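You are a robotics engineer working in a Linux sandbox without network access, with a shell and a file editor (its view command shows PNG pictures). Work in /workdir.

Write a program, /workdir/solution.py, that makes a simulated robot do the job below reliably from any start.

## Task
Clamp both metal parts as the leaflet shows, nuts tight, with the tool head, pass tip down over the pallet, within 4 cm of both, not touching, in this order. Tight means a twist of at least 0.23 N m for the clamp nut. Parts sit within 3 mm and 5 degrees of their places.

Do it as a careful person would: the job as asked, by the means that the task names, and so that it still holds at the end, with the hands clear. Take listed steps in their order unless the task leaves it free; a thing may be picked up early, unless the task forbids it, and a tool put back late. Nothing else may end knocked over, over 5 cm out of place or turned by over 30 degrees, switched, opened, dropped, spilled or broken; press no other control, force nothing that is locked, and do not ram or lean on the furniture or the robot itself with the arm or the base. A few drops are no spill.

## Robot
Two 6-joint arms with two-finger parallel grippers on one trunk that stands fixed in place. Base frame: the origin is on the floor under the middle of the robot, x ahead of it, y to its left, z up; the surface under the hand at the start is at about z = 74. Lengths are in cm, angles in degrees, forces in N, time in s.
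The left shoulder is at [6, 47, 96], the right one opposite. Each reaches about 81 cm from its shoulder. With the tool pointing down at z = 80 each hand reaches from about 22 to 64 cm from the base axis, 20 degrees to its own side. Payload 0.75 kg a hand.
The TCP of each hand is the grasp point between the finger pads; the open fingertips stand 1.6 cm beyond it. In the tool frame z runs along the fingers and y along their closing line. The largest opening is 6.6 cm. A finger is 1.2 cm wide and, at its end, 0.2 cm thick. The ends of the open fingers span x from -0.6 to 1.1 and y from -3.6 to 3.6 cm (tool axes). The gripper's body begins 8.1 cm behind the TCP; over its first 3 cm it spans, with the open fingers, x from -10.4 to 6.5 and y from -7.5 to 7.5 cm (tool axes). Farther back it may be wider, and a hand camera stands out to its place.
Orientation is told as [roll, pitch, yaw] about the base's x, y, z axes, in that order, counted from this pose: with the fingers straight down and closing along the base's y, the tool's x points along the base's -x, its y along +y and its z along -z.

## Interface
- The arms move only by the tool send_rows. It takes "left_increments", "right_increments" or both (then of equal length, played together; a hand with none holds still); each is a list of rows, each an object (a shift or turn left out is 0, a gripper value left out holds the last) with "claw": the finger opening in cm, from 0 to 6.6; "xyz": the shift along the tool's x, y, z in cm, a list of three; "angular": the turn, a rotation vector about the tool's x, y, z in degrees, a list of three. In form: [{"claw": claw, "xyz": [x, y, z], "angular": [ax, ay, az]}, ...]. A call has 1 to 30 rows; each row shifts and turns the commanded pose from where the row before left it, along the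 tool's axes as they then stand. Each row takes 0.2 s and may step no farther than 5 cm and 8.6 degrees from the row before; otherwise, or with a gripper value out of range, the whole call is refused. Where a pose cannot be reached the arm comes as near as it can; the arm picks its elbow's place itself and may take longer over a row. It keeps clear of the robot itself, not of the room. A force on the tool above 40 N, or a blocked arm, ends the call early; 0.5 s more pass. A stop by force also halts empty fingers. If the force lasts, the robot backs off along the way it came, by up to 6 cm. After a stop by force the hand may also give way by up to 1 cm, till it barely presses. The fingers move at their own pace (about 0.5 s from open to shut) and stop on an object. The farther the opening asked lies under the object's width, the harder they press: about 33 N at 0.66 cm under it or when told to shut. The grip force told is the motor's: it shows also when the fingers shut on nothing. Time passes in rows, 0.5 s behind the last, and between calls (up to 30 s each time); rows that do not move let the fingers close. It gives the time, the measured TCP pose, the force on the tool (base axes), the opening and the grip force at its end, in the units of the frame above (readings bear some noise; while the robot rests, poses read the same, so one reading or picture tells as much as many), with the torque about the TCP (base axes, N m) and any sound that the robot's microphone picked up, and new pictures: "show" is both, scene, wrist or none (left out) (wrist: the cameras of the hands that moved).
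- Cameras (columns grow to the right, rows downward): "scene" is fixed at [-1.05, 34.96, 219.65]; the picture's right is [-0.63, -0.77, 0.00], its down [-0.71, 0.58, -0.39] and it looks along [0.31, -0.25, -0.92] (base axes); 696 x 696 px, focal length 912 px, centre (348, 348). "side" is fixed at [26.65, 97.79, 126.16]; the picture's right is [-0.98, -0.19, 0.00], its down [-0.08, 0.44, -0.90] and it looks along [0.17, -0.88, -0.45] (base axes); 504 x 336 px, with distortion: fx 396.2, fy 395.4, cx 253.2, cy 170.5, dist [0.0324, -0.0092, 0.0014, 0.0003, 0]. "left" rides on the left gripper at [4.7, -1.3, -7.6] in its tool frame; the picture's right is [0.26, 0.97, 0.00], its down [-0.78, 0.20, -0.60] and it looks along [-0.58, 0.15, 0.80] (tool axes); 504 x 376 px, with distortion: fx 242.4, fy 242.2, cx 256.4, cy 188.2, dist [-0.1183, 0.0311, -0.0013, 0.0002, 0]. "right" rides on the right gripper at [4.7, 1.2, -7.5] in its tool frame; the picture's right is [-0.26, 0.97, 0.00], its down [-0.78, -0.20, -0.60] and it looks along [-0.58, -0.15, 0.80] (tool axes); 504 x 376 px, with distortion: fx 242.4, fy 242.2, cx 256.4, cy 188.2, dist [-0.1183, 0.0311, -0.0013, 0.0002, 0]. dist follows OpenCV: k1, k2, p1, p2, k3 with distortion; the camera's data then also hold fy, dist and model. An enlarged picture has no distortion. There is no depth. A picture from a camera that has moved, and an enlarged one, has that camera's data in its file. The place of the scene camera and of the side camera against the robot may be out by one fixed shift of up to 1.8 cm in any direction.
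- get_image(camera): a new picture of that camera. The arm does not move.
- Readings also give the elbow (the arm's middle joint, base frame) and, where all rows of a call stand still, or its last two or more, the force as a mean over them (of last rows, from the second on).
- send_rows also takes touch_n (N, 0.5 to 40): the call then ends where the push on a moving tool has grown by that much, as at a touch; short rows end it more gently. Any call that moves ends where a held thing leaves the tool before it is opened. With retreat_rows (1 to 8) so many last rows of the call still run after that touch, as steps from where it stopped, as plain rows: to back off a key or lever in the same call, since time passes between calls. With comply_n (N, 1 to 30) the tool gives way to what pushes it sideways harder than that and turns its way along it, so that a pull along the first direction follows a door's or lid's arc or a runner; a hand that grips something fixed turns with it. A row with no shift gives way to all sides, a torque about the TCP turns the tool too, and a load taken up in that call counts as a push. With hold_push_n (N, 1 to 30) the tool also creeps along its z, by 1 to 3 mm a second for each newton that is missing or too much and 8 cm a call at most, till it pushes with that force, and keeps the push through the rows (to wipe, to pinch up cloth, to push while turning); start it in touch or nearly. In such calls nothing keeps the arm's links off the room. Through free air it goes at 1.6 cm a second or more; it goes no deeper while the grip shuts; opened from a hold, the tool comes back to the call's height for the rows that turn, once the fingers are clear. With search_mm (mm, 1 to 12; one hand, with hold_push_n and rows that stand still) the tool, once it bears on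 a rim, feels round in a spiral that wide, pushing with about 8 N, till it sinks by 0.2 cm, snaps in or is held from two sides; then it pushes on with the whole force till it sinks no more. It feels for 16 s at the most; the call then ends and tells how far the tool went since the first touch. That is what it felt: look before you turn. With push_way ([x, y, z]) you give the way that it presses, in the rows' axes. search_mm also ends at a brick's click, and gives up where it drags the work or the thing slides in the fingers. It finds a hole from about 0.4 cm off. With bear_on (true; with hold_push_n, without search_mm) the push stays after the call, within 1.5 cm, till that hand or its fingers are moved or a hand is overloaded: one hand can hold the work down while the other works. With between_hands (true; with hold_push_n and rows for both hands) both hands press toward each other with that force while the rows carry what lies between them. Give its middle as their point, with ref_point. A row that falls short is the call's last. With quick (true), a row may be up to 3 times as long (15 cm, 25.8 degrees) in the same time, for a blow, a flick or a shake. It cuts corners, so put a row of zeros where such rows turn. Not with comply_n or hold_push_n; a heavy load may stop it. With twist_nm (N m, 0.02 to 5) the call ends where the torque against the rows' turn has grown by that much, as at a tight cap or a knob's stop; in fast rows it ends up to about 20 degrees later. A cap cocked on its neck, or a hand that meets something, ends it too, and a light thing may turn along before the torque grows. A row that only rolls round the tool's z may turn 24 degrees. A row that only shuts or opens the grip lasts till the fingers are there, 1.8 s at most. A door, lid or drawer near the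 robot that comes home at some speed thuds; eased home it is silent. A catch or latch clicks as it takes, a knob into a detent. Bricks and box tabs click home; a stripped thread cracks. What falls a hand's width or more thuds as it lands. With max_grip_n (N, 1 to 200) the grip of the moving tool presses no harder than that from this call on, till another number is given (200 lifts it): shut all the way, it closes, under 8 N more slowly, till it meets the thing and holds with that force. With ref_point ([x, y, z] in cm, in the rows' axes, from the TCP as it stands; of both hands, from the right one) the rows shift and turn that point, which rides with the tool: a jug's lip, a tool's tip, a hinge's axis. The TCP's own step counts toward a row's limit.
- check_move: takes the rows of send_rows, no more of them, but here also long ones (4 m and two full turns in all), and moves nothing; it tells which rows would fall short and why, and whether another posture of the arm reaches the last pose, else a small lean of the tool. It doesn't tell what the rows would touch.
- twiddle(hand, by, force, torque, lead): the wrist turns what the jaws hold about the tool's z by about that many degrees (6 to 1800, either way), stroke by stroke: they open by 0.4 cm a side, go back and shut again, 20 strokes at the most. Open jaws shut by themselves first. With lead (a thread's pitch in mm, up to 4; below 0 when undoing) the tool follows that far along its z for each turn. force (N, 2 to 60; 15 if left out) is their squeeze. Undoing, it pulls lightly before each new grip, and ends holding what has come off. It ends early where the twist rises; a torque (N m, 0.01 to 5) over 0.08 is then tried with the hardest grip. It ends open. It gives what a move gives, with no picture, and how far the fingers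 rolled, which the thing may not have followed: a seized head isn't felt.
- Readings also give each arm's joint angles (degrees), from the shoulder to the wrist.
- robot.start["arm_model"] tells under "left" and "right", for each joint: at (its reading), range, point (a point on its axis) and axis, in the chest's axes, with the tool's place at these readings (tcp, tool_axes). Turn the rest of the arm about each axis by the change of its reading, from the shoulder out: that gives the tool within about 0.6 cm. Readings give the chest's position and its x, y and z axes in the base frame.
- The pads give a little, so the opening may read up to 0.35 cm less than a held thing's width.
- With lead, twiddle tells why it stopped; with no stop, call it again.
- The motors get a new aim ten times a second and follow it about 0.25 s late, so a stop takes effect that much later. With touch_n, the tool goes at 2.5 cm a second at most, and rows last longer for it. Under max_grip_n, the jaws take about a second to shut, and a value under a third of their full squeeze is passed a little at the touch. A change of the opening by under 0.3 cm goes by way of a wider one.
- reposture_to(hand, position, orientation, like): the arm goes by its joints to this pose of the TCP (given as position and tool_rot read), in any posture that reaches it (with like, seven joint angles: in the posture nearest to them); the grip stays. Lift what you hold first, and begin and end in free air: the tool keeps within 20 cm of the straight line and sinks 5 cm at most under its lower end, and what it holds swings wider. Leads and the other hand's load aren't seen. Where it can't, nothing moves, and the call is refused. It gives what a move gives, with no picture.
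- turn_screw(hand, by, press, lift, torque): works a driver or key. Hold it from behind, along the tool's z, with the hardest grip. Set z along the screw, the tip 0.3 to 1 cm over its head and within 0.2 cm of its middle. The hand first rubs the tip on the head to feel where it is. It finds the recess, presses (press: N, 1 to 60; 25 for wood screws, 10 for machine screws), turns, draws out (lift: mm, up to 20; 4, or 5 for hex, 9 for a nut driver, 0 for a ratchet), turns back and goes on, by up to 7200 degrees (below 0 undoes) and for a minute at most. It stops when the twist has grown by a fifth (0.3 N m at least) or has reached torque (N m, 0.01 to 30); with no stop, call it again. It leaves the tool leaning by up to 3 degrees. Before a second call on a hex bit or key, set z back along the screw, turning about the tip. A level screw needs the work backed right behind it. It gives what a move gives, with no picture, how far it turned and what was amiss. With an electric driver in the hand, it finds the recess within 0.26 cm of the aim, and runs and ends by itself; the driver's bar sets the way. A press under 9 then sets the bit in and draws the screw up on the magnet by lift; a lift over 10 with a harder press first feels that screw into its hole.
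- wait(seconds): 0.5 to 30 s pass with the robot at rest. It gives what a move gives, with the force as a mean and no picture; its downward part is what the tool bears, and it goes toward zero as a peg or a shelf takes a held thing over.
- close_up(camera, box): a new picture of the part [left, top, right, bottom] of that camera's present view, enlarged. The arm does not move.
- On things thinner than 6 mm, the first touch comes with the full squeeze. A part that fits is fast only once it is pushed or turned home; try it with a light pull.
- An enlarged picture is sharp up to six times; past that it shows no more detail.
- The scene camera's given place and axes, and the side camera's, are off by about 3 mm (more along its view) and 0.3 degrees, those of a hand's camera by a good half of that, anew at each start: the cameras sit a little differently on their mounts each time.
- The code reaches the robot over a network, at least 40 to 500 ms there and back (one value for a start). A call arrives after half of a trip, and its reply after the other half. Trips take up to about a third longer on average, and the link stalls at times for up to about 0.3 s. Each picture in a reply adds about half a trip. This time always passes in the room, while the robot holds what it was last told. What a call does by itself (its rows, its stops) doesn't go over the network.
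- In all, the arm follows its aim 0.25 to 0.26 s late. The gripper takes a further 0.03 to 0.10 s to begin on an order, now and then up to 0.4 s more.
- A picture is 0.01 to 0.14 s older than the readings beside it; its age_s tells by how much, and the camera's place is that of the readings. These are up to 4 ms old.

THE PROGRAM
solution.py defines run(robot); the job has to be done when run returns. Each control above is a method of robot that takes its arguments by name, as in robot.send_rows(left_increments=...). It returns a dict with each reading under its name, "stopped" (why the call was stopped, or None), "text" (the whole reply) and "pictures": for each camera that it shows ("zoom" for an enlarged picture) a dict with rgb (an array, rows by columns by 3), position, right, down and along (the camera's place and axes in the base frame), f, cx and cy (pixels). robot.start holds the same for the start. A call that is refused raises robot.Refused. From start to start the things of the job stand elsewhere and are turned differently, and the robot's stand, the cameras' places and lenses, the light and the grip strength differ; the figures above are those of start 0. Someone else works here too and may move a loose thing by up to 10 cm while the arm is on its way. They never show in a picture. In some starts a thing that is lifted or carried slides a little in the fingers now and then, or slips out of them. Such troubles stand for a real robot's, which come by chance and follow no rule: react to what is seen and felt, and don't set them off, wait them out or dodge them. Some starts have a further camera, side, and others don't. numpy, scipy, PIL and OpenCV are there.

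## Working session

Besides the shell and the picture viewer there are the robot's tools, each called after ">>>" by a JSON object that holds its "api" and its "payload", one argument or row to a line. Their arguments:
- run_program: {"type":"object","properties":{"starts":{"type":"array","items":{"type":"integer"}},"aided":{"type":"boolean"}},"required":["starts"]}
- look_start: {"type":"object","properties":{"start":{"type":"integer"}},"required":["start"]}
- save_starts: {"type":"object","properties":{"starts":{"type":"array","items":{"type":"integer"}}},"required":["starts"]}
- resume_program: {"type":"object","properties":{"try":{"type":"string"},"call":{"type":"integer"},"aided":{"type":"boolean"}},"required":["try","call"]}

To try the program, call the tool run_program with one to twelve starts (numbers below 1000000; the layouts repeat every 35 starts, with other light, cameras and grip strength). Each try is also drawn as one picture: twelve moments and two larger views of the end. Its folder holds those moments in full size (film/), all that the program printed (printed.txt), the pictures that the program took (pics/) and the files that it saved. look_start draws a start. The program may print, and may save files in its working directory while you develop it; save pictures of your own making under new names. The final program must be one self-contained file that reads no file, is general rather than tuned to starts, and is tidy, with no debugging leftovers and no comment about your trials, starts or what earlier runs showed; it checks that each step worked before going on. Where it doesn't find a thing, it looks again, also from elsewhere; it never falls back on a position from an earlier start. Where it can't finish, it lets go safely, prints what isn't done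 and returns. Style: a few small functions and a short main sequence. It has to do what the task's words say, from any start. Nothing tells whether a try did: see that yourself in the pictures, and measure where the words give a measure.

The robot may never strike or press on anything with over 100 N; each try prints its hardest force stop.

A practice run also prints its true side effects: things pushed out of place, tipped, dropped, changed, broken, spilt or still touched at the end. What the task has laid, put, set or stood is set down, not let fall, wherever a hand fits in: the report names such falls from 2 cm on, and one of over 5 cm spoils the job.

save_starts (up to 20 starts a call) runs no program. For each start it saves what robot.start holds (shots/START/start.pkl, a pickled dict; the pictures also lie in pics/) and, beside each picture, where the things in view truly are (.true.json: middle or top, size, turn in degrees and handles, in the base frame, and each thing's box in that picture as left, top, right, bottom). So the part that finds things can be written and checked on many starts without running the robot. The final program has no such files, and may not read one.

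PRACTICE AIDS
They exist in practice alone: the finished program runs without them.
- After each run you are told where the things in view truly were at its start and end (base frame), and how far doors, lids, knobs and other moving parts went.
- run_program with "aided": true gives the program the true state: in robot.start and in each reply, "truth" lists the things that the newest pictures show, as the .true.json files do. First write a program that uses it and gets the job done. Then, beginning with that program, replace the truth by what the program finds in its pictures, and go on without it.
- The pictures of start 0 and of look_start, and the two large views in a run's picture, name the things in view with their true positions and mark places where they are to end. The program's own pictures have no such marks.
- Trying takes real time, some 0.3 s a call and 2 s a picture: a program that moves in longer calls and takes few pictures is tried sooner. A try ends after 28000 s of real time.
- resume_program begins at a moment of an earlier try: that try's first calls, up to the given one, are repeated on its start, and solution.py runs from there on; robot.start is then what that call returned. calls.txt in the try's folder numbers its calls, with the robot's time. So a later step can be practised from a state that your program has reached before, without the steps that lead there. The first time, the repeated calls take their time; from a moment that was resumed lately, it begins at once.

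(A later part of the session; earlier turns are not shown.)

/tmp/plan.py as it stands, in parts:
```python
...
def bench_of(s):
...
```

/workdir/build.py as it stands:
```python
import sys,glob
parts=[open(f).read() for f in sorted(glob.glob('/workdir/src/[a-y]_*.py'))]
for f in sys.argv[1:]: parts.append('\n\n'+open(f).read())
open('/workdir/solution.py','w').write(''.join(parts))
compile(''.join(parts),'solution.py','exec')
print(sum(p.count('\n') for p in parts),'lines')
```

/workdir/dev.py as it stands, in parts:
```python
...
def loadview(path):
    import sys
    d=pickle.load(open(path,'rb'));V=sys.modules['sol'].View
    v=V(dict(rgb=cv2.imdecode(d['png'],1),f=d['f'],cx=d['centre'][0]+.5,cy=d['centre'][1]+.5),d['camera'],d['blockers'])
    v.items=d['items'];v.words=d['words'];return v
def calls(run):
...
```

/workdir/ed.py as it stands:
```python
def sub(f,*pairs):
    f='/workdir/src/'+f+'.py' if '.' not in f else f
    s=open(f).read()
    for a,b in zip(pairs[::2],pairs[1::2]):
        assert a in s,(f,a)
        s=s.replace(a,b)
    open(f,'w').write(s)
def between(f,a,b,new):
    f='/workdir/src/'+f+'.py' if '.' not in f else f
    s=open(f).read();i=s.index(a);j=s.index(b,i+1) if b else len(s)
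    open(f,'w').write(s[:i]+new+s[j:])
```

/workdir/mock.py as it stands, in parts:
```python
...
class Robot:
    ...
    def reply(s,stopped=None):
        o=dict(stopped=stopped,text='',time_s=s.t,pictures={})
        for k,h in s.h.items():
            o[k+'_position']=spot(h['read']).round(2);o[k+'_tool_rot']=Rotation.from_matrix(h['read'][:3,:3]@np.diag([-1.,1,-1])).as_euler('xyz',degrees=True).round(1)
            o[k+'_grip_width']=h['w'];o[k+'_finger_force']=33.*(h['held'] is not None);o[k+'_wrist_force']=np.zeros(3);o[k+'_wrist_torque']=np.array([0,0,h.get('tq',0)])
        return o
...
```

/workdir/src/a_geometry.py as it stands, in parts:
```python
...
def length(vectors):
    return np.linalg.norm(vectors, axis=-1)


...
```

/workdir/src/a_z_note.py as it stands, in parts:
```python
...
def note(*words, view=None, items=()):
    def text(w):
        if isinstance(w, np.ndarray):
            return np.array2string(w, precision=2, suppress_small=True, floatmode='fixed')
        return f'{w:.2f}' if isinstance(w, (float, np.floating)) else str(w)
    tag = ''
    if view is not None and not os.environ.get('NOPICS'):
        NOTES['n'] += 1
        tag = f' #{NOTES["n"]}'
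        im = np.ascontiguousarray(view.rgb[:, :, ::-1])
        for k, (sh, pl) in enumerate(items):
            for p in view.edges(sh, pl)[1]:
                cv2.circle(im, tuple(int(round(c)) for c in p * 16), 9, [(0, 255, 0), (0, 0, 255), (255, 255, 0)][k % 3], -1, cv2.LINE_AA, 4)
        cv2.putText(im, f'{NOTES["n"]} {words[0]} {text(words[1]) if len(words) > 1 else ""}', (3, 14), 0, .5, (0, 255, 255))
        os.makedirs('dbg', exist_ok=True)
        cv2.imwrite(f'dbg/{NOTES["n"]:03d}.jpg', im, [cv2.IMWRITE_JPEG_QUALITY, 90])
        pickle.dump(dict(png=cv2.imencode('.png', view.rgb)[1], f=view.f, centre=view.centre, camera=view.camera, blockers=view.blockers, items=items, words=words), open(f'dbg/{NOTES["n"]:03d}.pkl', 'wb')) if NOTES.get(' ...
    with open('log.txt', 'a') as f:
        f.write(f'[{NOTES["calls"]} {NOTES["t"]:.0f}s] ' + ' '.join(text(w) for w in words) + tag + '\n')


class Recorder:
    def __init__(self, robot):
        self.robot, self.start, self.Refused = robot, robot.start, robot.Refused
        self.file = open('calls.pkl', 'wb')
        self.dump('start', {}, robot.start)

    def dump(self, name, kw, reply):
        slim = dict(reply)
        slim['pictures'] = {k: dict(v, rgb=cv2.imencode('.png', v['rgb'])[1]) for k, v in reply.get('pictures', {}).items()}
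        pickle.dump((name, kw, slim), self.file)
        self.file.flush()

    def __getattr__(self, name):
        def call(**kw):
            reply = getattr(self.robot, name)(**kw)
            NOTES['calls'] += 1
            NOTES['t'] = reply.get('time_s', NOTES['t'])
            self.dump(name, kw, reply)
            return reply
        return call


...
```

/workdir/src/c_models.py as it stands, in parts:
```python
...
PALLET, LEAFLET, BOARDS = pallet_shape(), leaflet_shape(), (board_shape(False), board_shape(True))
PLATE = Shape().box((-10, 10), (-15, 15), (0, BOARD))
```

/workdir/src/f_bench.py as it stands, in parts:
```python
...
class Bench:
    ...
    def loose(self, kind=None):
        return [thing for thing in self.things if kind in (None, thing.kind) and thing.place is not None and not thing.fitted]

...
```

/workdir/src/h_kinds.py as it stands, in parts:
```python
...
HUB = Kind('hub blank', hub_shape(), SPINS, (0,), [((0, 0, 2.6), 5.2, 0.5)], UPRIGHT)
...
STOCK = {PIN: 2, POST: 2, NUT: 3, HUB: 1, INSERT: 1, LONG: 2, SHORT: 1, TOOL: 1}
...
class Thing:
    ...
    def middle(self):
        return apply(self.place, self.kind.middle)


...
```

```bash
cd /workdir; df -h . | tail -1; du -sh runs/011_start2 runs/011_start2/* | tr '\n' ' '; du -sh runs; python3 - <<'EOF'
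from ed import *
sub('a_z_note',"slim['pictures'] = {k: dict(v, rgb=cv2.imencode('.png', v['rgb'])[1]) for k, v in reply.get('pictures', {}).items()}","slim['pictures'] = {}",
"blockers=view.blockers, items=items,","blockers=[(shape_key(s), p, m) for s, p, m in view.blockers], items=[(shape_key(s), p) for s, p in items],",
"class Recorder:","""def all_shapes():
    return [PALLET, LEAFLET, PLATE, *BOARDS] + [k.shape for k in STOCK]


def shape_key(s):
    return all_shapes().index(s) if s in all_shapes() else s


class Recorder:""")
sub('/workdir/dev.py',"d['camera'],d['blockers'])\n    v.items=d['items']","d['camera'],[(sh(s),p,m) for s,p,m in d['blockers']])\n    v.items=[(sh(s),p) for s,p in d['items']]","V=sys.modules['sol'].View","V=sys.modules['sol'].View;sh=lambda s:sys.modules['sol'].all_shapes()[s] if isinstance(s,int) else s")
EOF
python3 build.py exp/main.py; QUICK=1 timeout 40 python3 mock.py 3; tail -3 /tmp/mock3/log.txt | cut -c1-150
```

```text
/dev/vda        252G  4.0G   78G   5% /
88M	runs/011_start2 1.9G	runs
2004 lines
FAILED the hub blank could not be brought to its place
time 296 [('dowel p', -2.8, 0.1, 1.6), ('dowel p', -8.7, 0.0, 1.6), ('tread i', -5.8, 0.0, 3.0), ('hub bla', -33.8, 16.4, 0.7), ('heel po', -50.4, 20.9, 0.0), ('heel po', -46.5, -0.5, 0.0), ('long st', 36.1, -8.4, 0.8), ('long st', 25.8, 5.5, 0.8), ('short s', 3.8, -13.8, 0.0), ('clamp n', 24.1, -5.1, 0.8), ('clamp n', 28.3, 19.0, 0.0), ('clamp n', 37.6, 6.4, 0.8), ('tool he', 10.4, 12.3, 2.3)]
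[174 292s] blob [58.89 22.80 74.00] 4.34 hub blank [58.73 22.89 76.76] 0.30 #86
[174 292s] FAILED the hub blank could not be brought to its place
[175 296s] cpu 36.02
```

```bash
cd /workdir; grep -A14 "PLAN hub" /tmp/mock3/log.txt | head -30 | cut -c1-150; cat > /tmp/d.py <<'EOF'
__name__='lib'
exec(open('/tmp/plan.py').read().split("if __name__!='lib'")[0])
bench=bench_of(3);t=bench.loose(HUB)[0];print(t.middle,bench.fixtures[1][1][:3,3],[ (o.kind.name,o.middle.round(1)) for o in bench.things if length(o.middle-t.middle)<15])
EOF
python3 - < /tmp/d.py
```

```text
[102 143s] PLAN hub blank [59.04 22.81 76.65] 1.00 10.54 left 37.50 [56.50  0.00 74.00]
[104 147s] thing hub blank 0.28 237 [-0.06  0.06 -0.40] [0.52 0.09 0.00] #44
[104 147s] rival 0.26
[104 147s] TROUBLE the hub blank is not where it was
[106 152s] survey [59.04 22.81 74.00]  #45
[107 152s] blob [58.92 22.85 74.00] 4.36 hub blank [58.74 22.89 76.77] 0.29 #46
[107 152s] PLAN hub blank [58.74 22.89 76.77] 0.29 10.56 left 37.78 [56.50  0.00 74.00]
[109 156s] thing hub blank 0.35 253 [ 0.15 -0.00 -0.83] [1.19 0.92 0.07] #47
[109 156s] rival 0.31 hub blank 0.31 [ 0.05 -0.04 -0.08] 1.00
[111 159s] thing hub blank 0.23 229 [ 0.00 -0.01  0.01] [-0.25  0.75  0.27] #48
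[111 159s] TROUBLE the hub blank is not where it was
[113 163s] survey [58.93 22.85 74.00]  #49
[114 163s] blob [58.87 22.76 74.00] 4.36 hub blank [58.74 22.89 76.76] 0.30 #50
[114 163s] PLAN hub blank [58.74 22.89 76.76] 0.30 10.61 left 38.50 [56.50  0.00 74.00]
[116 169s] thing hub blank 0.28 237 [ 0.21  0.01 -0.52] [1.32 1.12 0.02] #51
[116 169s] rival 0.25
[116 169s] TROUBLE the hub blank is not where it was
[118 174s] survey [58.74 22.89 74.00]  #52
[119 174s] blob [58.91 22.83 74.00] 4.35 hub blank [58.73 22.89 76.75] 0.29 #53
[119 174s] PLAN hub blank [58.73 22.89 76.75] 0.29 10.62 left 38.60 [56.50  0.00 74.00]
[121 179s] thing hub blank 0.28 237 [ 0.23  0.01 -0.51] [ 0.74  0.82 -0.01] #54
[121 179s] rival 0.25
[121 179s] TROUBLE the hub blank is not where it was
[123 185s] survey [58.73 22.89 74.00]  #55
[124 185s] blob [58.90 22.81 74.00] 4.35 hub blank [58.73 22.89 76.77] 0.30 #56
[124 185s] PLAN hub blank [58.73 22.89 76.77] 0.30 10.62 left 38.59 [56.50  0.00 74.00]
[126 190s] thing hub blank 0.28 237 [ 0.22  0.01 -0.54] [ 0.68  1.54 -0.05] #57
[126 190s] rival 0.25
[126 190s] TROUBLE the hub blank is not where it was
[128 195s] survey [58.73 22.89 74.00]  #58
[58.9 22.8 76.6] [ 64. -11.  74.] [('dowel pin', array([57.5, 13.5, 76.1])), ('hub blank', array([58.9, 22.8, 76.6]))]
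```

>>> {"api": "run_program", "payload": {
  "starts": [0,1,3,5,7,9,15,17]
}}

```text
start 0: the program ran to its end; ended at 1021 s after 859 calls; force stops 5, the hardest at 41 N; side effects: none; picture: runs/012_start0/film.png
truly, at the start (base frame, cm): pallet middle [43.5, 5.0, 77.8], turned -90.0 degrees; dowel pin middle [42.0, 32.4, 76.1], turned 99.0 degrees; dowel pin middle [28.7, 4.3, 75.3], turned 13.0 degrees; tread insert middle [43.0, 45.6, 76.7], turned -100.0 degrees; hub blank middle [51.5, 35.2, 76.7], turned -95.0 degrees; heel post middle [55.5, 21.9, 75.3], turned 8.0 degrees; heel post middle [66.1, 32.7, 75.3], turned 14.0 degrees; long strap middle [33.6, 6.2, 74.6], turned -80.0 degrees; long strap middle [47.1, -44.3, 74.6], turned 80.0 degrees; short strap middle [31.4, -46.0, 74.6], turned 124.0 degrees; clamp nut middle [30.3, -23.1, 76.1], turned -21.0 degrees; clamp nut middle [50.6, -21.4, 76.1], turned -64.0 degrees; clamp nut middle [35.2, -17.9, 76.1], turned -130.0 degrees; tool head middle [68.9, -34.4, 76.1], turned -148.0 degrees; clamp board middle [43.5, -27.5, 77.3], turned -90.0 degrees; workpiece board middle [43.4, 39.9, 75.0], turned -95.0 degrees
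truly, at the end (base frame, cm): pallet middle [42.0, 7.2, 77.8], turned -85.0 degrees; dowel pin middle [41.2, 15.9, 76.9], turned 84.0 degrees; dowel pin middle [45.6, 5.8, 77.6], turned -43.0 degrees; tread insert middle [41.5, 12.9, 78.9], turned 95.0 degrees; hub blank middle [42.7, -0.7, 78.9], turned -118.0 degrees; heel post middle [40.4, 23.8, 77.1], turned -22.0 degrees; heel post middle [43.5, -9.5, 77.1], turned -5.0 degrees; long strap middle [40.8, 21.2, 79.0], turned -85.0 degrees; long strap middle [43.2, -6.9, 79.0], turned 92.0 degrees; short strap middle [42.2, 5.3, 79.0], turned 95.0 degrees; clamp nut middle [40.7, 20.8, 80.9], turned -25.0 degrees; clamp nut middle [48.6, -28.8, 76.1], turned -66.0 degrees; clamp nut middle [35.2, -17.9, 76.1], turned -130.0 degrees; tool head middle [68.9, -34.4, 76.1], turned -148.0 degrees; workpiece board middle [43.4, 39.9, 75.0], turned -95.0 degrees; clamp board middle [43.5, -27.5, 77.3], turned -90.0 degrees
FAILED a nut does not come tight

start 1: the program ran to its end; ended at 746 s after 554 calls; force stops 4, the hardest at 51 N; side effects: none; picture: runs/012_start1/film.png
truly, at the start (base frame, cm): pallet middle [35.0, -0.5, 77.8], turned -91.0 degrees; dowel pin middle [50.0, 38.1, 76.1], turned 54.0 degrees; dowel pin middle [61.3, 21.1, 75.3], turned -94.0 degrees; tread insert middle [49.1, 10.6, 75.9], turned 69.0 degrees; hub blank middle [68.6, 34.4, 75.9], turned -54.0 degrees; heel post middle [50.0, 20.7, 75.3], turned 110.0 degrees; heel post middle [46.4, 45.8, 75.3], turned 105.0 degrees; long strap middle [36.6, -44.1, 74.6], turned -177.0 degrees; long strap middle [57.5, -16.2, 74.6], turned -124.0 degrees; short strap middle [51.0, -1.0, 74.6], turned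 -104.0 degrees; clamp nut middle [51.7, -25.2, 76.1], turned 86.0 degrees; clamp nut middle [44.8, -45.9, 75.3], turned 99.0 degrees; clamp nut middle [30.5, -23.5, 76.1], turned -168.0 degrees; tool head middle [39.5, -24.9, 77.1], turned -118.0 degrees; workpiece board middle [43.5, 32.5, 75.0], turned -90.0 degrees; clamp board middle [43.5, -32.5, 77.3], turned -90.0 degrees
truly, at the end (base frame, cm): pallet middle [34.8, 1.1, 77.8], turned -90.0 degrees; dowel pin middle [34.8, 9.9, 76.9], turned 11.0 degrees; dowel pin middle [34.8, 3.9, 76.9], turned -124.0 degrees; tread insert middle [34.8, 6.9, 78.9], turned 89.0 degrees; hub blank middle [34.8, -6.8, 78.9], turned -114.0 degrees; heel post middle [34.8, 17.8, 77.1], turned 57.0 degrees; heel post middle [34.8, -15.6, 77.1], turned 103.0 degrees; long strap middle [34.7, -13.3, 79.0], turned 89.0 degrees; long strap middle [34.9, 15.8, 79.0], turned -90.0 degrees; short strap middle [34.7, -0.8, 79.0], turned -90.0 degrees; clamp nut middle [51.8, -25.4, 76.1], turned 87.0 degrees; clamp nut middle [34.8, 14.8, 80.9], turned -29.0 degrees; clamp nut middle [30.6, -23.9, 76.1], turned -168.0 degrees; tool head middle [39.0, -26.5, 77.1], turned -116.0 degrees; workpiece board middle [43.5, 32.5, 75.0], turned -90.0 degrees; clamp board middle [43.7, -32.6, 77.3], turned -89.0 degrees
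FAILED a nut does not come tight

start 3: the program ran to its end; ended at 1037 s after 735 calls; force stops 5, the hardest at 53 N; side effects: none; picture: runs/012_start3/film.png
truly, at the start (base frame, cm): pallet middle [42.5, -11.0, 77.8], turned -90.0 degrees; dowel pin middle [57.5, 13.5, 76.1], turned 147.0 degrees; dowel pin middle [28.3, -6.1, 75.3], turned -132.0 degrees; tread insert middle [41.0, 20.1, 76.7], turned -89.0 degrees; hub blank middle [58.9, 22.8, 76.6], turned -12.0 degrees; heel post middle [63.4, 39.4, 75.3], turned -130.0 degrees; heel post middle [42.0, 35.5, 75.3], turned 5.0 degrees; long strap middle [34.3, -47.7, 75.4], turned 105.0 degrees; long strap middle [48.6, -37.0, 75.4], turned 160.0 degrees; short strap middle [28.7, -14.8, 74.6], turned -119.0 degrees; clamp nut middle [37.4, -35.1, 76.1], turned 111.0 degrees; clamp nut middle [61.5, -39.3, 75.3], turned 4.0 degrees; clamp nut middle [48.9, -48.6, 76.1], turned 94.0 degrees; tool head middle [58.9, -27.4, 76.3], turned -146.0 degrees; clamp board middle [41.5, -44.1, 77.3], turned -96.0 degrees; workpiece board middle [43.0, 21.7, 75.0], turned -89.0 degrees
truly, at the end (base frame, cm): pallet middle [41.9, -9.5, 77.8], turned -88.0 degrees; dowel pin middle [59.2, -7.9, 74.6], turned -9.0 degrees; dowel pin middle [41.7, -0.7, 76.9], turned -122.0 degrees; tread insert middle [41.8, -3.8, 78.9], turned -87.0 degrees; hub blank middle [42.2, -17.4, 78.9], turned -74.0 degrees; heel post middle [42.5, -26.2, 77.1], turned 35.0 degrees; heel post middle [41.4, 7.2, 77.1], turned 104.0 degrees; long strap middle [42.4, -23.5, 79.0], turned 89.0 degrees; long strap middle [42.1, 4.3, 77.6], turned -168.0 degrees; short strap middle [42.0, -11.5, 79.0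], turned -88.0 degrees; clamp nut middle [37.4, -35.2, 76.1], turned 110.0 degrees; clamp nut middle [41.5, 4.2, 80.9], turned 84.0 degrees; clamp nut middle [48.8, -48.7, 76.1], turned 93.0 degrees; tool head middle [58.9, -27.4, 76.3], turned -146.0 degrees; clamp board middle [41.5, -44.2, 77.3], turned -96.0 degrees; workpiece board middle [41.6, 22.0, 75.0], turned -90.0 degrees
FAILED a nut does not come tight

start 5: the program ran to its end; ended at 1122 s after 832 calls; force stops 23, the hardest at 56 N; side effects: fx head on the floor; picture: runs/012_start5/film.png
truly, at the start (base frame, cm): pallet middle [43.5, 5.0, 77.8], turned -90.0 degrees; dowel pin middle [42.8, 48.4, 75.3], turned -80.0 degrees; dowel pin middle [54.3, 22.7, 75.3], turned -138.0 degrees; tread insert middle [41.6, 32.3, 76.7], turned 113.0 degrees; hub blank middle [59.8, 50.1, 76.4], turned -102.0 degrees; heel post middle [32.8, 41.3, 76.1], turned 90.0 degrees; heel post middle [49.7, 25.5, 75.1], turned -1.0 degrees; long strap middle [54.3, -11.9, 74.6], turned -99.0 degrees; long strap middle [47.7, -21.5, 75.8], turned 160.0 degrees; short strap middle [30.7, -22.4, 75.7], turned 148.0 degrees; clamp nut middle [35.1, -31.4, 76.1], turned 77.0 degrees; clamp nut middle [59.7, -17.9, 75.3], turned -158.0 degrees; clamp nut middle [34.3, -11.8, 75.3], turned 176.0 degrees; tool head middle [31.0, -31.0, 77.1], turned 11.0 degrees; clamp board middle [43.5, -27.5, 77.3], turned -90.0 degrees; workpiece board middle [43.5, 37.5, 75.0], turned -90.0 degrees
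truly, at the end (base frame, cm): pallet middle [43.5, 6.5, 77.8], turned -89.0 degrees; dowel pin middle [43.4, 15.2, 76.9], turned -123.0 degrees; dowel pin middle [43.5, 9.2, 76.9], turned -168.0 degrees; tread insert middle [43.5, 12.2, 78.9], turned 91.0 degrees; hub blank middle [43.6, -1.4, 78.9], turned 138.0 degrees; heel post middle [43.3, 23.1, 77.1], turned 43.0 degrees; heel post middle [43.7, -10.2, 77.1], turned 102.0 degrees; long strap middle [43.7, -7.6, 79.0], turned 91.0 degrees; long strap middle [43.4, 20.7, 79.0], turned -89.0 degrees; short strap middle [43.6, 4.6, 79.0], turned 91.0 degrees; clamp nut middle [43.3, 20.2, 80.9], turned 68.0 degrees; clamp nut middle [62.5, -17.4, 75.3], turned -156.0 degrees; clamp nut middle [34.3, -11.8, 75.3], turned 176.0 degrees; tool head middle [45.0, -56.6, 2.3], turned 22.0 degrees; workpiece board middle [43.5, 37.5, 75.0], turned -90.0 degrees; clamp board middle [46.9, -25.5, 77.3], turned -89.0 degrees
FAILED a nut does not come tight

start 7: the program ran to its end; ended at 1122 s after 713 calls; force stops 1, the hardest at 43 N; side effects: none; picture: runs/012_start7/film.png
truly, at the start (base frame, cm): pallet middle [43.0, -6.2, 77.8], turned -90.0 degrees; dowel pin middle [54.9, 2.6, 75.3], turned 146.0 degrees; dowel pin middle [55.6, 38.9, 75.3], turned 39.0 degrees; tread insert middle [39.1, 36.3, 76.7], turned 92.0 degrees; hub blank middle [54.9, 24.3, 76.7], turned -136.0 degrees; heel post middle [57.6, 9.6, 75.3], turned 132.0 degrees; heel post middle [42.6, 16.4, 75.3], turned -94.0 degrees; long strap middle [33.6, -50.5, 75.0], turned -107.0 degrees; long strap middle [56.0, -6.3, 74.6], turned -167.0 degrees; short strap middle [31.5, -9.1, 74.6], turned -8.0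 degrees; clamp nut middle [53.2, -50.2, 75.3], turned 11.0 degrees; clamp nut middle [58.1, -34.1, 76.1], turned -109.0 degrees; clamp nut middle [55.6, -44.1, 76.1], turned -62.0 degrees; tool head middle [61.4, -11.1, 76.3], turned -18.0 degrees; clamp board middle [43.5, -37.5, 77.3], turned -90.0 degrees; workpiece board middle [43.5, 27.5, 75.0], turned -90.0 degrees
truly, at the end (base frame, cm): pallet middle [41.3, -5.1, 77.8], turned -85.0 degrees; dowel pin middle [41.1, -2.4, 76.9], turned 130.0 degrees; tread insert middle [40.8, 0.6, 78.9], turned -85.0 degrees; hub blank middle [42.1, -13.0, 78.9], turned -177.0 degrees; heel post middle [42.9, -21.7, 77.1], turned -53.0 degrees; heel post middle [39.7, 11.5, 77.1], turned 47.0 degrees; long strap middle [40.0, 9.5, 79.0], turned -85.0 degrees; long strap middle [42.7, -19.1, 79.0], turned 96.0 degrees; short strap middle [41.6, -7.2, 79.0], turned 94.0 degrees; clamp nut middle [53.2, -50.2, 75.3], turned 11.0 degrees; clamp nut middle [58.1, -34.1, 76.1], turned -109.0 degrees; clamp nut middle [40.0, 8.5, 80.9], turned -111.0 degrees; tool head middle [61.4, -11.1, 76.3], turned -18.0 degrees; clamp board middle [43.5, -37.5, 77.3], turned -90.0 degrees; workpiece board middle [43.5, 27.5, 75.0], turned -90.0 degrees
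FAILED a nut does not come tight

start 9: the program ran to its end; ended at 477 s after 377 calls; force stops 0; side effects: none; picture: runs/012_start9/film.png
truly, at the start (base frame, cm): pallet middle [42.1, -4.9, 77.8], turned -91.0 degrees; dowel pin middle [26.6, 25.6, 74.6], turned -90.0 degrees; dowel pin middle [30.0, 8.4, 75.3], turned -29.0 degrees; tread insert middle [59.1, 36.4, 76.6], turned 159.0 degrees; hub blank middle [44.9, 39.3, 76.5], turned -104.0 degrees; heel post middle [31.8, -0.6, 75.3], turned 154.0 degrees; heel post middle [72.6, 23.5, 75.3], turned -31.0 degrees; long strap middle [59.0, -34.2, 75.4], turned -50.0 degrees; long strap middle [46.3, -34.3, 75.9], turned 109.0 degrees; short strap middle [50.1, -51.1, 75.0], turned 83.0 degrees; clamp nut middle [55.3, -24.6, 75.3], turned -85.0 degrees; clamp nut middle [35.1, -32.7, 76.1], turned -46.0 degrees; clamp nut middle [34.4, -41.3, 76.1], turned -70.0 degrees; tool head middle [61.9, -10.0, 76.1], turned 7.0 degrees; clamp board middle [44.3, -38.7, 77.3], turned -86.0 degrees; workpiece board middle [43.5, 27.5, 75.0], turned -90.0 degrees
truly, at the end (base frame, cm): pallet middle [42.1, -4.9, 77.8], turned -91.0 degrees; dowel pin middle [27.4, -2.5, 74.6], turned -120.0 degrees; dowel pin middle [42.2, 3.9, 76.9], turned -14.0 degrees; tread insert middle [59.1, 36.4, 76.6], turned 159.0 degrees; hub blank middle [44.9, 39.3, 76.5], turned -104.0 degrees; heel post middle [31.8, -0.6, 75.3], turned 154.0 degrees; heel post middle [72.6, 23.5, 75.3], turned -31.0 degrees; long strap middle [59.0, -34.2, 75.4], turned -50.0 degrees; long strap middle [46.3, -34.3, 75.9], turned 109.0 degrees; short strap middle [50.1, -51.1, 75.0], turned 83.0 degrees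; clamp nut middle [55.3, -24.6, 75.3], turned -85.0 degrees; clamp nut middle [35.1, -32.7, 76.1], turned -46.0 degrees; clamp nut middle [34.4, -41.3, 76.1], turned -70.0 degrees; tool head middle [61.9, -10.0, 76.1], turned 7.0 degrees; clamp board middle [44.3, -38.7, 77.3], turned -86.0 degrees; workpiece board middle [43.5, 27.5, 75.0], turned -90.0 degrees
FAILED the dowel pin could not be brought to its place

start 15: the program ran to its end; ended at 1039 s after 733 calls; force stops 2, the hardest at 42 N; side effects: none; picture: runs/012_start15/film.png
truly, at the start (base frame, cm): pallet middle [45.4, -0.8, 77.8], turned -92.0 degrees; dowel pin middle [49.9, 43.7, 75.3], turned 133.0 degrees; dowel pin middle [58.0, 21.2, 75.3], turned -79.0 degrees; tread insert middle [54.3, 29.3, 76.7], turned 24.0 degrees; hub blank middle [34.5, 46.0, 76.3], turned 9.0 degrees; heel post middle [60.6, 38.4, 75.3], turned -173.0 degrees; heel post middle [37.6, 34.3, 76.1], turned 0.0 degrees; long strap middle [56.0, -36.9, 75.4], turned 94.0 degrees; long strap middle [57.9, -12.2, 74.6], turned -7.0 degrees; short strap middle [56.9, -24.7, 75.4], turned -176.0 degrees; clamp nut middle [46.7, -47.5, 75.3], turned 8.0 degrees; clamp nut middle [38.8, -38.1, 76.1], turned 79.0 degrees; clamp nut middle [30.4, -31.1, 76.1], turned -135.0 degrees; tool head middle [36.9, -19.7, 76.1], turned 169.0 degrees; clamp board middle [44.5, -33.6, 77.3], turned -87.0 degrees; workpiece board middle [43.5, 32.5, 75.0], turned -90.0 degrees
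truly, at the end (base frame, cm): pallet middle [44.5, 0.6, 77.8], turned -89.0 degrees; dowel pin middle [44.3, 9.3, 76.9], turned 80.0 degrees; dowel pin middle [44.5, 3.3, 76.9], turned -99.0 degrees; tread insert middle [44.4, 6.4, 78.9], turned -89.0 degrees; hub blank middle [44.7, -7.4, 78.9], turned -153.0 degrees; heel post middle [44.1, 17.2, 77.1], turned 113.0 degrees; heel post middle [45.0, -16.1, 77.1], turned -55.0 degrees; long strap middle [44.3, 14.9, 79.0], turned -89.0 degrees; long strap middle [44.9, -13.5, 79.0], turned 91.0 degrees; short strap middle [44.6, -1.4, 79.0], turned 89.0 degrees; clamp nut middle [46.7, -47.5, 75.3], turned 8.0 degrees; clamp nut middle [44.2, 14.3, 80.9], turned 103.0 degrees; clamp nut middle [30.6, -31.1, 76.1], turned -135.0 degrees; tool head middle [36.9, -19.7, 76.1], turned 169.0 degrees; clamp board middle [44.7, -33.6, 77.3], turned -87.0 degrees; workpiece board middle [43.5, 32.5, 75.0], turned -90.0 degrees
FAILED a nut does not come tight

start 17: the program ran to its end; ended at 703 s after 503 calls; force stops 0; side effects: none; picture: runs/012_start17/film.png
truly, at the start (base frame, cm): pallet middle [48.8, 1.1, 77.8], turned -85.0 degrees; dowel pin middle [62.2, 0.9, 75.3], turned -113.0 degrees; dowel pin middle [57.1, 45.6, 75.3], turned -113.0 degrees; tread insert middle [46.5, 31.0, 76.7], turned -90.0 degrees; hub blank middle [71.9, 30.6, 75.9], turned 156.0 degrees; heel post middle [38.9, 39.0, 76.1], turned 53.0 degrees; heel post middle [60.1, 32.8, 76.1], turned 119.0 degrees; long strap middle [46.0, -44.6, 75.1], turned -136.0 degrees; long strap middle [65.5, -32.0, 75.1], turned -65.0 degrees; short strap middle [37.0, -30.4, 75.8], turned -90.0 degrees; clamp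 nut middle [64.4, -18.2, 75.3], turned 11.0 degrees; clamp nut middle [33.5, -1.1, 75.3], turned 37.0 degrees; clamp nut middle [53.6, -36.8, 76.1], turned -5.0 degrees; tool head middle [54.6, -24.7, 77.1], turned 140.0 degrees; clamp board middle [48.5, -32.5, 77.3], turned -90.0 degrees; workpiece board middle [48.5, 32.5, 75.0], turned -90.0 degrees
truly, at the end (base frame, cm): pallet middle [47.1, 2.0, 77.8], turned -79.0 degrees; dowel pin middle [46.6, 4.7, 76.9], turned -70.0 degrees; dowel pin middle [45.5, 10.7, 76.9], turned -147.0 degrees; tread insert middle [46.1, 7.7, 78.9], turned -80.0 degrees; hub blank middle [48.6, -5.8, 78.9], turned 107.0 degrees; heel post middle [44.1, 18.4, 77.1], turned -12.0 degrees; heel post middle [50.2, -14.4, 77.1], turned 114.0 degrees; long strap middle [44.4, 16.0, 79.0], turned -79.0 degrees; long strap middle [49.6, -12.0, 79.0], turned 97.0 degrees; short strap middle [47.6, -0.2, 79.0], turned 99.0 degrees; clamp nut middle [64.4, -18.2, 75.3], turned 11.0 degrees; clamp nut middle [44.6, 15.4, 80.9], turned 21.0 degrees; clamp nut middle [53.6, -36.8, 76.1], turned -5.0 degrees; tool head middle [55.7, -25.6, 77.1], turned 140.0 degrees; workpiece board middle [48.5, 32.5, 75.0], turned -90.0 degrees; clamp board middle [48.5, -32.5, 77.3], turned -90.0 degrees
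FAILED a nut does not come tight
```

```bash
cd /workdir; grep -A24 "turning" runs/012_start15/log.txt | head -42 | cut -c1-190; for s in 0 1 3 5 7 15 17; do echo == $s; grep -h "STOPPED\|TROUBLE\|MISSED\|NOT SEAT\|gone" runs/012_start$s/log.txt | cut -c1-75 | head -14 | tr '\n' ';'; echo; done
```

```text
[691 910s] turning left 0.00 [-40.52  41.43  70.55  -0.84  66.32  -0.41]
[693 913s] pallet left 0.88 148 [-0.03  0.02 -0.06] [ 0.02 -0.18 -0.08] #307
[695 915s] pallet left 0.93 109 [ 0.04 -0.01  0.02] [-0.12 -0.01  0.08] #308
[698 926s] stroke 0.09 2.65 [-0.00 -0.02 -0.54] [8.4, -6.2, 5.1] None
[699 933s] stroke 0.08 2.69 [-0.10  0.00 -0.65] [-2.9, 3.0, -0.1] None
[700 941s] stroke 0.04 2.72 [-0.16 -0.01 -0.75] [1.3, 1.8, 2.3] None
[701 948s] stroke 0.10 2.65 [-0.15 -0.00 -0.83] [-1.3, 1.9, -0.3] None
[702 955s] stroke 0.04 2.62 [-0.19 -0.00 -0.90] [-2.9, 1.4, -0.5] None
[703 963s] stroke 0.11 2.65 [-0.12 -0.02 -0.97] [-2.0, 3.0, 0.2] None
[704 970s] stroke 0.08 2.62 [-0.14 -0.02 -1.00] [-5.4, 4.5, 0.4] None
[705 977s] stroke 0.47 2.65 [-0.11  0.00 -1.02] [-2.2, 1.0, -0.5] None
[706 983s] stroke 0.05 0.00 [-2.04 -0.05 -1.03] [-2.4, 2.4, 1.8] stopped in row 22 (left hand): the force on the tool passed its limit at 42 N (the readings are from after the stop); the com
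[709 987s] pallet left 0.40 126 [-0.63  0.06  0.16] [ 0.41 -0.97  2.29] #309
[710 987s] nut 0.13 [-0.01  0.04  0.68] #310
[710 987s] turning left 0.00 [-40.54  41.40  70.83  -0.79  65.97  -0.44]
[712 994s] pallet left 0.52 172 [-0.67  0.09 -0.08] [ 0.01 -0.18  2.33] #311
[714 996s] pallet left 0.62 101 [-0.09 -0.01  0.15] [-0.37  0.05  0.89] #312
[717 1006s] stroke 0.11 0.00 [-1.58 -0.61 -0.47] [-7.3, 4.3, -1.0] stopped in row 21 (left hand): the held thing left the tool; the commanded pose is now the measured one
[720 1011s] pallet left 0.86 116 [-0.48  1.24 -0.16] [ 0.66 -0.69  1.87] #313
[721 1011s] nut 0.54 [0.00 0.07 0.06] #314
[721 1011s] turning left 0.00 [-40.58  40.88  72.92  -0.69  64.37  -1.30]
[723 1016s] pallet left 0.59 142 [-0.50 -0.20 -0.08] [-0.13 -0.24  1.74] #315
[725 1018s] pallet left 0.60 108 [-0.04 -0.03  0.06] [-0.21  0.13  0.38] #316
[728 1028s] stroke 0.04 0.00 [-1.86 -1.02 -0.66] [3.6, -3.4, 0.2] stopped in row 21 (left hand): the held thing left the tool; the commanded pose is now the measured one
[731 1033s] pallet left 0.85 123 [-0.49  1.15 -0.11] [ 0.51 -0.39  2.37] #317
[732 1033s] nut 0.48 [-0.01  0.06  0.05] #318
[732 1033s] FAILED a nut does not come tight
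[733 1039s] cpu 72.42
== 0
[152 169s] MISSED;[163 180s] MISSED;[173 191s] MISSED;[185 202s] MISSED;[197 217s] MISSED;[209 229s] MISSED;[210 231s] TROUBLE the dowel pin does not go in;[242 272s] MISSED;[320 361s] MISSED;[332 371s] MISSED;[343 380s] MISSED;[354 390s] MISSED;[366 400s] MISSED;[378 410s] MISSED;
== 1
[296 359s] MISSED;[307 369s] MISSED;[318 379s] MISSED;[330 390s] MISSED;[341 401s] MISSED;[352 412s] MISSED;[353 414s] TROUBLE the heel post does not go in;
== 3
[181 224s] MISSED;[192 235s] MISSED;[202 246s] MISSED;[214 258s] MISSED;[226 270s] MISSED;[236 281s] MISSED;[237 283s] TROUBLE the dowel pin does not go in;[257 314s] TROUBLE the fingers missed the dowel pin;[269 335s] TROUBLE the fingers missed the dowel pin;[336 444s] NOT SEATED;[566 759s] MISSED;[576 769s] MISSED;[588 781s] MISSED;[600 793s] MISSED;
== 5
[260 307s] MISSED;[284 337s] TROUBLE the fingers missed the heel post;[328 409s] MISSED;[340 423s] MISSED;[352 436s] MISSED;[364 448s] MISSED;[376 460s] MISSED;[388 474s] MISSED;[389 476s] TROUBLE the heel post does not go in;[435 541s] MISSED;[447 553s] MISSED;[459 564s] MISSED;[471 581s] MISSED;[483 596s] MISSED;
== 7
[155 225s] MISSED;[167 240s] MISSED;[179 256s] MISSED;[189 269s] MISSED;[201 285s] MISSED;[213 300s] MISSED;[214 302s] TROUBLE the dowel pin does not go in;[270 383s] MISSED;[282 398s] MISSED;[293 411s] MISSED;[305 426s] MISSED;[345 484s] MISSED;[380 546s] TROUBLE the hub blank is not where it was;[532 784s] MISSED;
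== 15
[232 295s] MISSED;[243 307s] MISSED;[255 321s] MISSED;[267 333s] MISSED;[279 346s] MISSED;[291 360s] MISSED;[292 362s] TROUBLE the hub blank does not go in;[324 410s] MISSED;[402 518s] MISSED;[414 530s] MISSED;[426 543s] MISSED;[436 554s] MISSED;[448 567s] MISSED;[459 578s] MISSED;
== 17
[413 513s] MISSED;
```

```bash
cd /workdir; for s in 0 1 3 5 7 17; do echo == $s; grep -A16 "turning" runs/012_start$s/log.txt | grep stroke | head -10 | tail -4 | cut -c1-150; done; sed -n '/^\[138 /,/^\[175 /p' runs/012_start0/log.txt | cut -c1-150
```

```text
== 0
[830 958s] stroke 0.00 2.62 [-0.07  0.09 -0.77] [1.2, -1.3, 0.8] None
[831 965s] stroke 0.22 2.62 [ 0.32  0.14 -0.75] [-2.4, 4.4, -1.6] None
[832 971s] stroke 0.05 0.00 [-2.12 -0.30 -0.98] [-7.2, 4.0, 0.8] stopped in row 22 (left hand): the force on the tool passed its limit at 40 N (the re
[843 991s] stroke 0.04 0.00 [-1.43 -0.82 -0.37] [-2.7, 2.1, 0.0] stopped in row 21 (left hand): the held thing left the tool; the commanded pose is no
== 1
[525 679s] stroke 0.05 2.64 [ 0.00  0.01 -0.81] [-6.0, 6.1, 1.3] None
[526 686s] stroke 0.42 2.64 [ 0.01  0.04 -0.82] [-3.6, 3.3, -0.5] None
[527 692s] stroke 0.04 0.00 [-1.84  0.15 -0.89] [-2.5, 3.7, 0.9] stopped in row 23 (left hand): the held thing left the tool; the commanded pose is no
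[538 714s] stroke 0.01 0.00 [-2.11  0.37 -0.35] [-4.5, 4.6, 1.6] stopped in row 23 (left hand): the force on the tool passed its limit at 51 N (the re
== 3
[706 971s] stroke 0.02 2.46 [-0.37  0.00 -1.86] [14.0, -17.7, -0.1] None
[707 978s] stroke 0.71 2.48 [-0.40  0.02 -1.96] [-7.2, 5.3, 0.1] None
[708 985s] stroke 0.05 0.00 [ 1.51  1.60 -1.63] [-0.1, -0.3, 0.3] stopped in row 28 (left hand): the held thing left the tool; the commanded pose is n
[719 1004s] stroke 0.02 0.00 [-1.77  0.48 -0.55] [13.7, -16.8, 5.0] stopped in row 23 (left hand): the force on the tool passed its limit at 53 N (the
== 5
[803 1054s] stroke 0.02 2.69 [-0.14  0.09 -0.84] [3.0, -4.0, 0.5] None
[804 1061s] stroke 0.42 2.67 [-0.07  0.13 -0.85] [1.1, -1.4, 0.3] None
[805 1067s] stroke 0.08 0.00 [-1.64  0.29 -1.00] [-0.8, 2.3, -0.8] stopped in row 23 (left hand): the force on the tool passed its limit at 45 N (the 
[816 1089s] stroke 0.03 0.00 [-1.59  0.48 -0.42] [-1.3, 1.4, 3.0] stopped in row 23 (left hand): the force on the tool passed its limit at 50 N (the r
== 7
[684 1049s] stroke 0.03 2.66 [ 0.05  0.12 -1.04] [-2.8, 0.6, 0.2] None
[685 1056s] stroke 0.22 2.70 [ 0.02  0.12 -1.06] [-7.9, 7.4, -1.3] None
[686 1062s] stroke 0.03 0.00 [ 0.18 -0.90 -0.75] [-6.0, 5.7, -1.1] stopped in row 24 (left hand): the held thing left the tool; the commanded pose is 
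[697 1088s] stroke 0.06 0.00 [-3.46 -2.16 -0.08] [-4.4, 3.5, 0.7] None
== 17
[474 637s] stroke 0.06 2.65 [-0.16 -0.09 -1.03] [10.3, -10.4, 0.8] None
[475 645s] stroke 0.51 2.65 [-0.31 -0.10 -1.10] [2.9, -6.3, -0.1] None
[476 651s] stroke 0.06 0.00 [-0.30 -1.50 -0.63] [4.9, -3.9, 0.4] stopped in row 26 (left hand): the held thing left the tool; the commanded pose is no
[487 674s] stroke 0.07 0.00 [-0.02 -0.07 -0.46] [4.1, -2.6, 3.2] None
```

```bash
cd /workdir; ls; wc -l src/*.py exp/main.py
```

```text
build.py
cmp.py
dev.py
ed.py
exp
mock.py
mont.py
pics
runs
shots
solution.py
src
start0
view
  110 src/a_geometry.py
   78 src/a_z_note.py
   78 src/b_shape.py
  121 src/c_models.py
  234 src/d_view.py
  216 src/e_arm.py
  195 src/f_bench.py
   93 src/g_pallet.py
  109 src/h_kinds.py
  120 src/i_plan.py
  260 src/j_survey.py
  273 src/k_handle.py
   83 src/m_job.py
   32 exp/main.py
 2002 total
```

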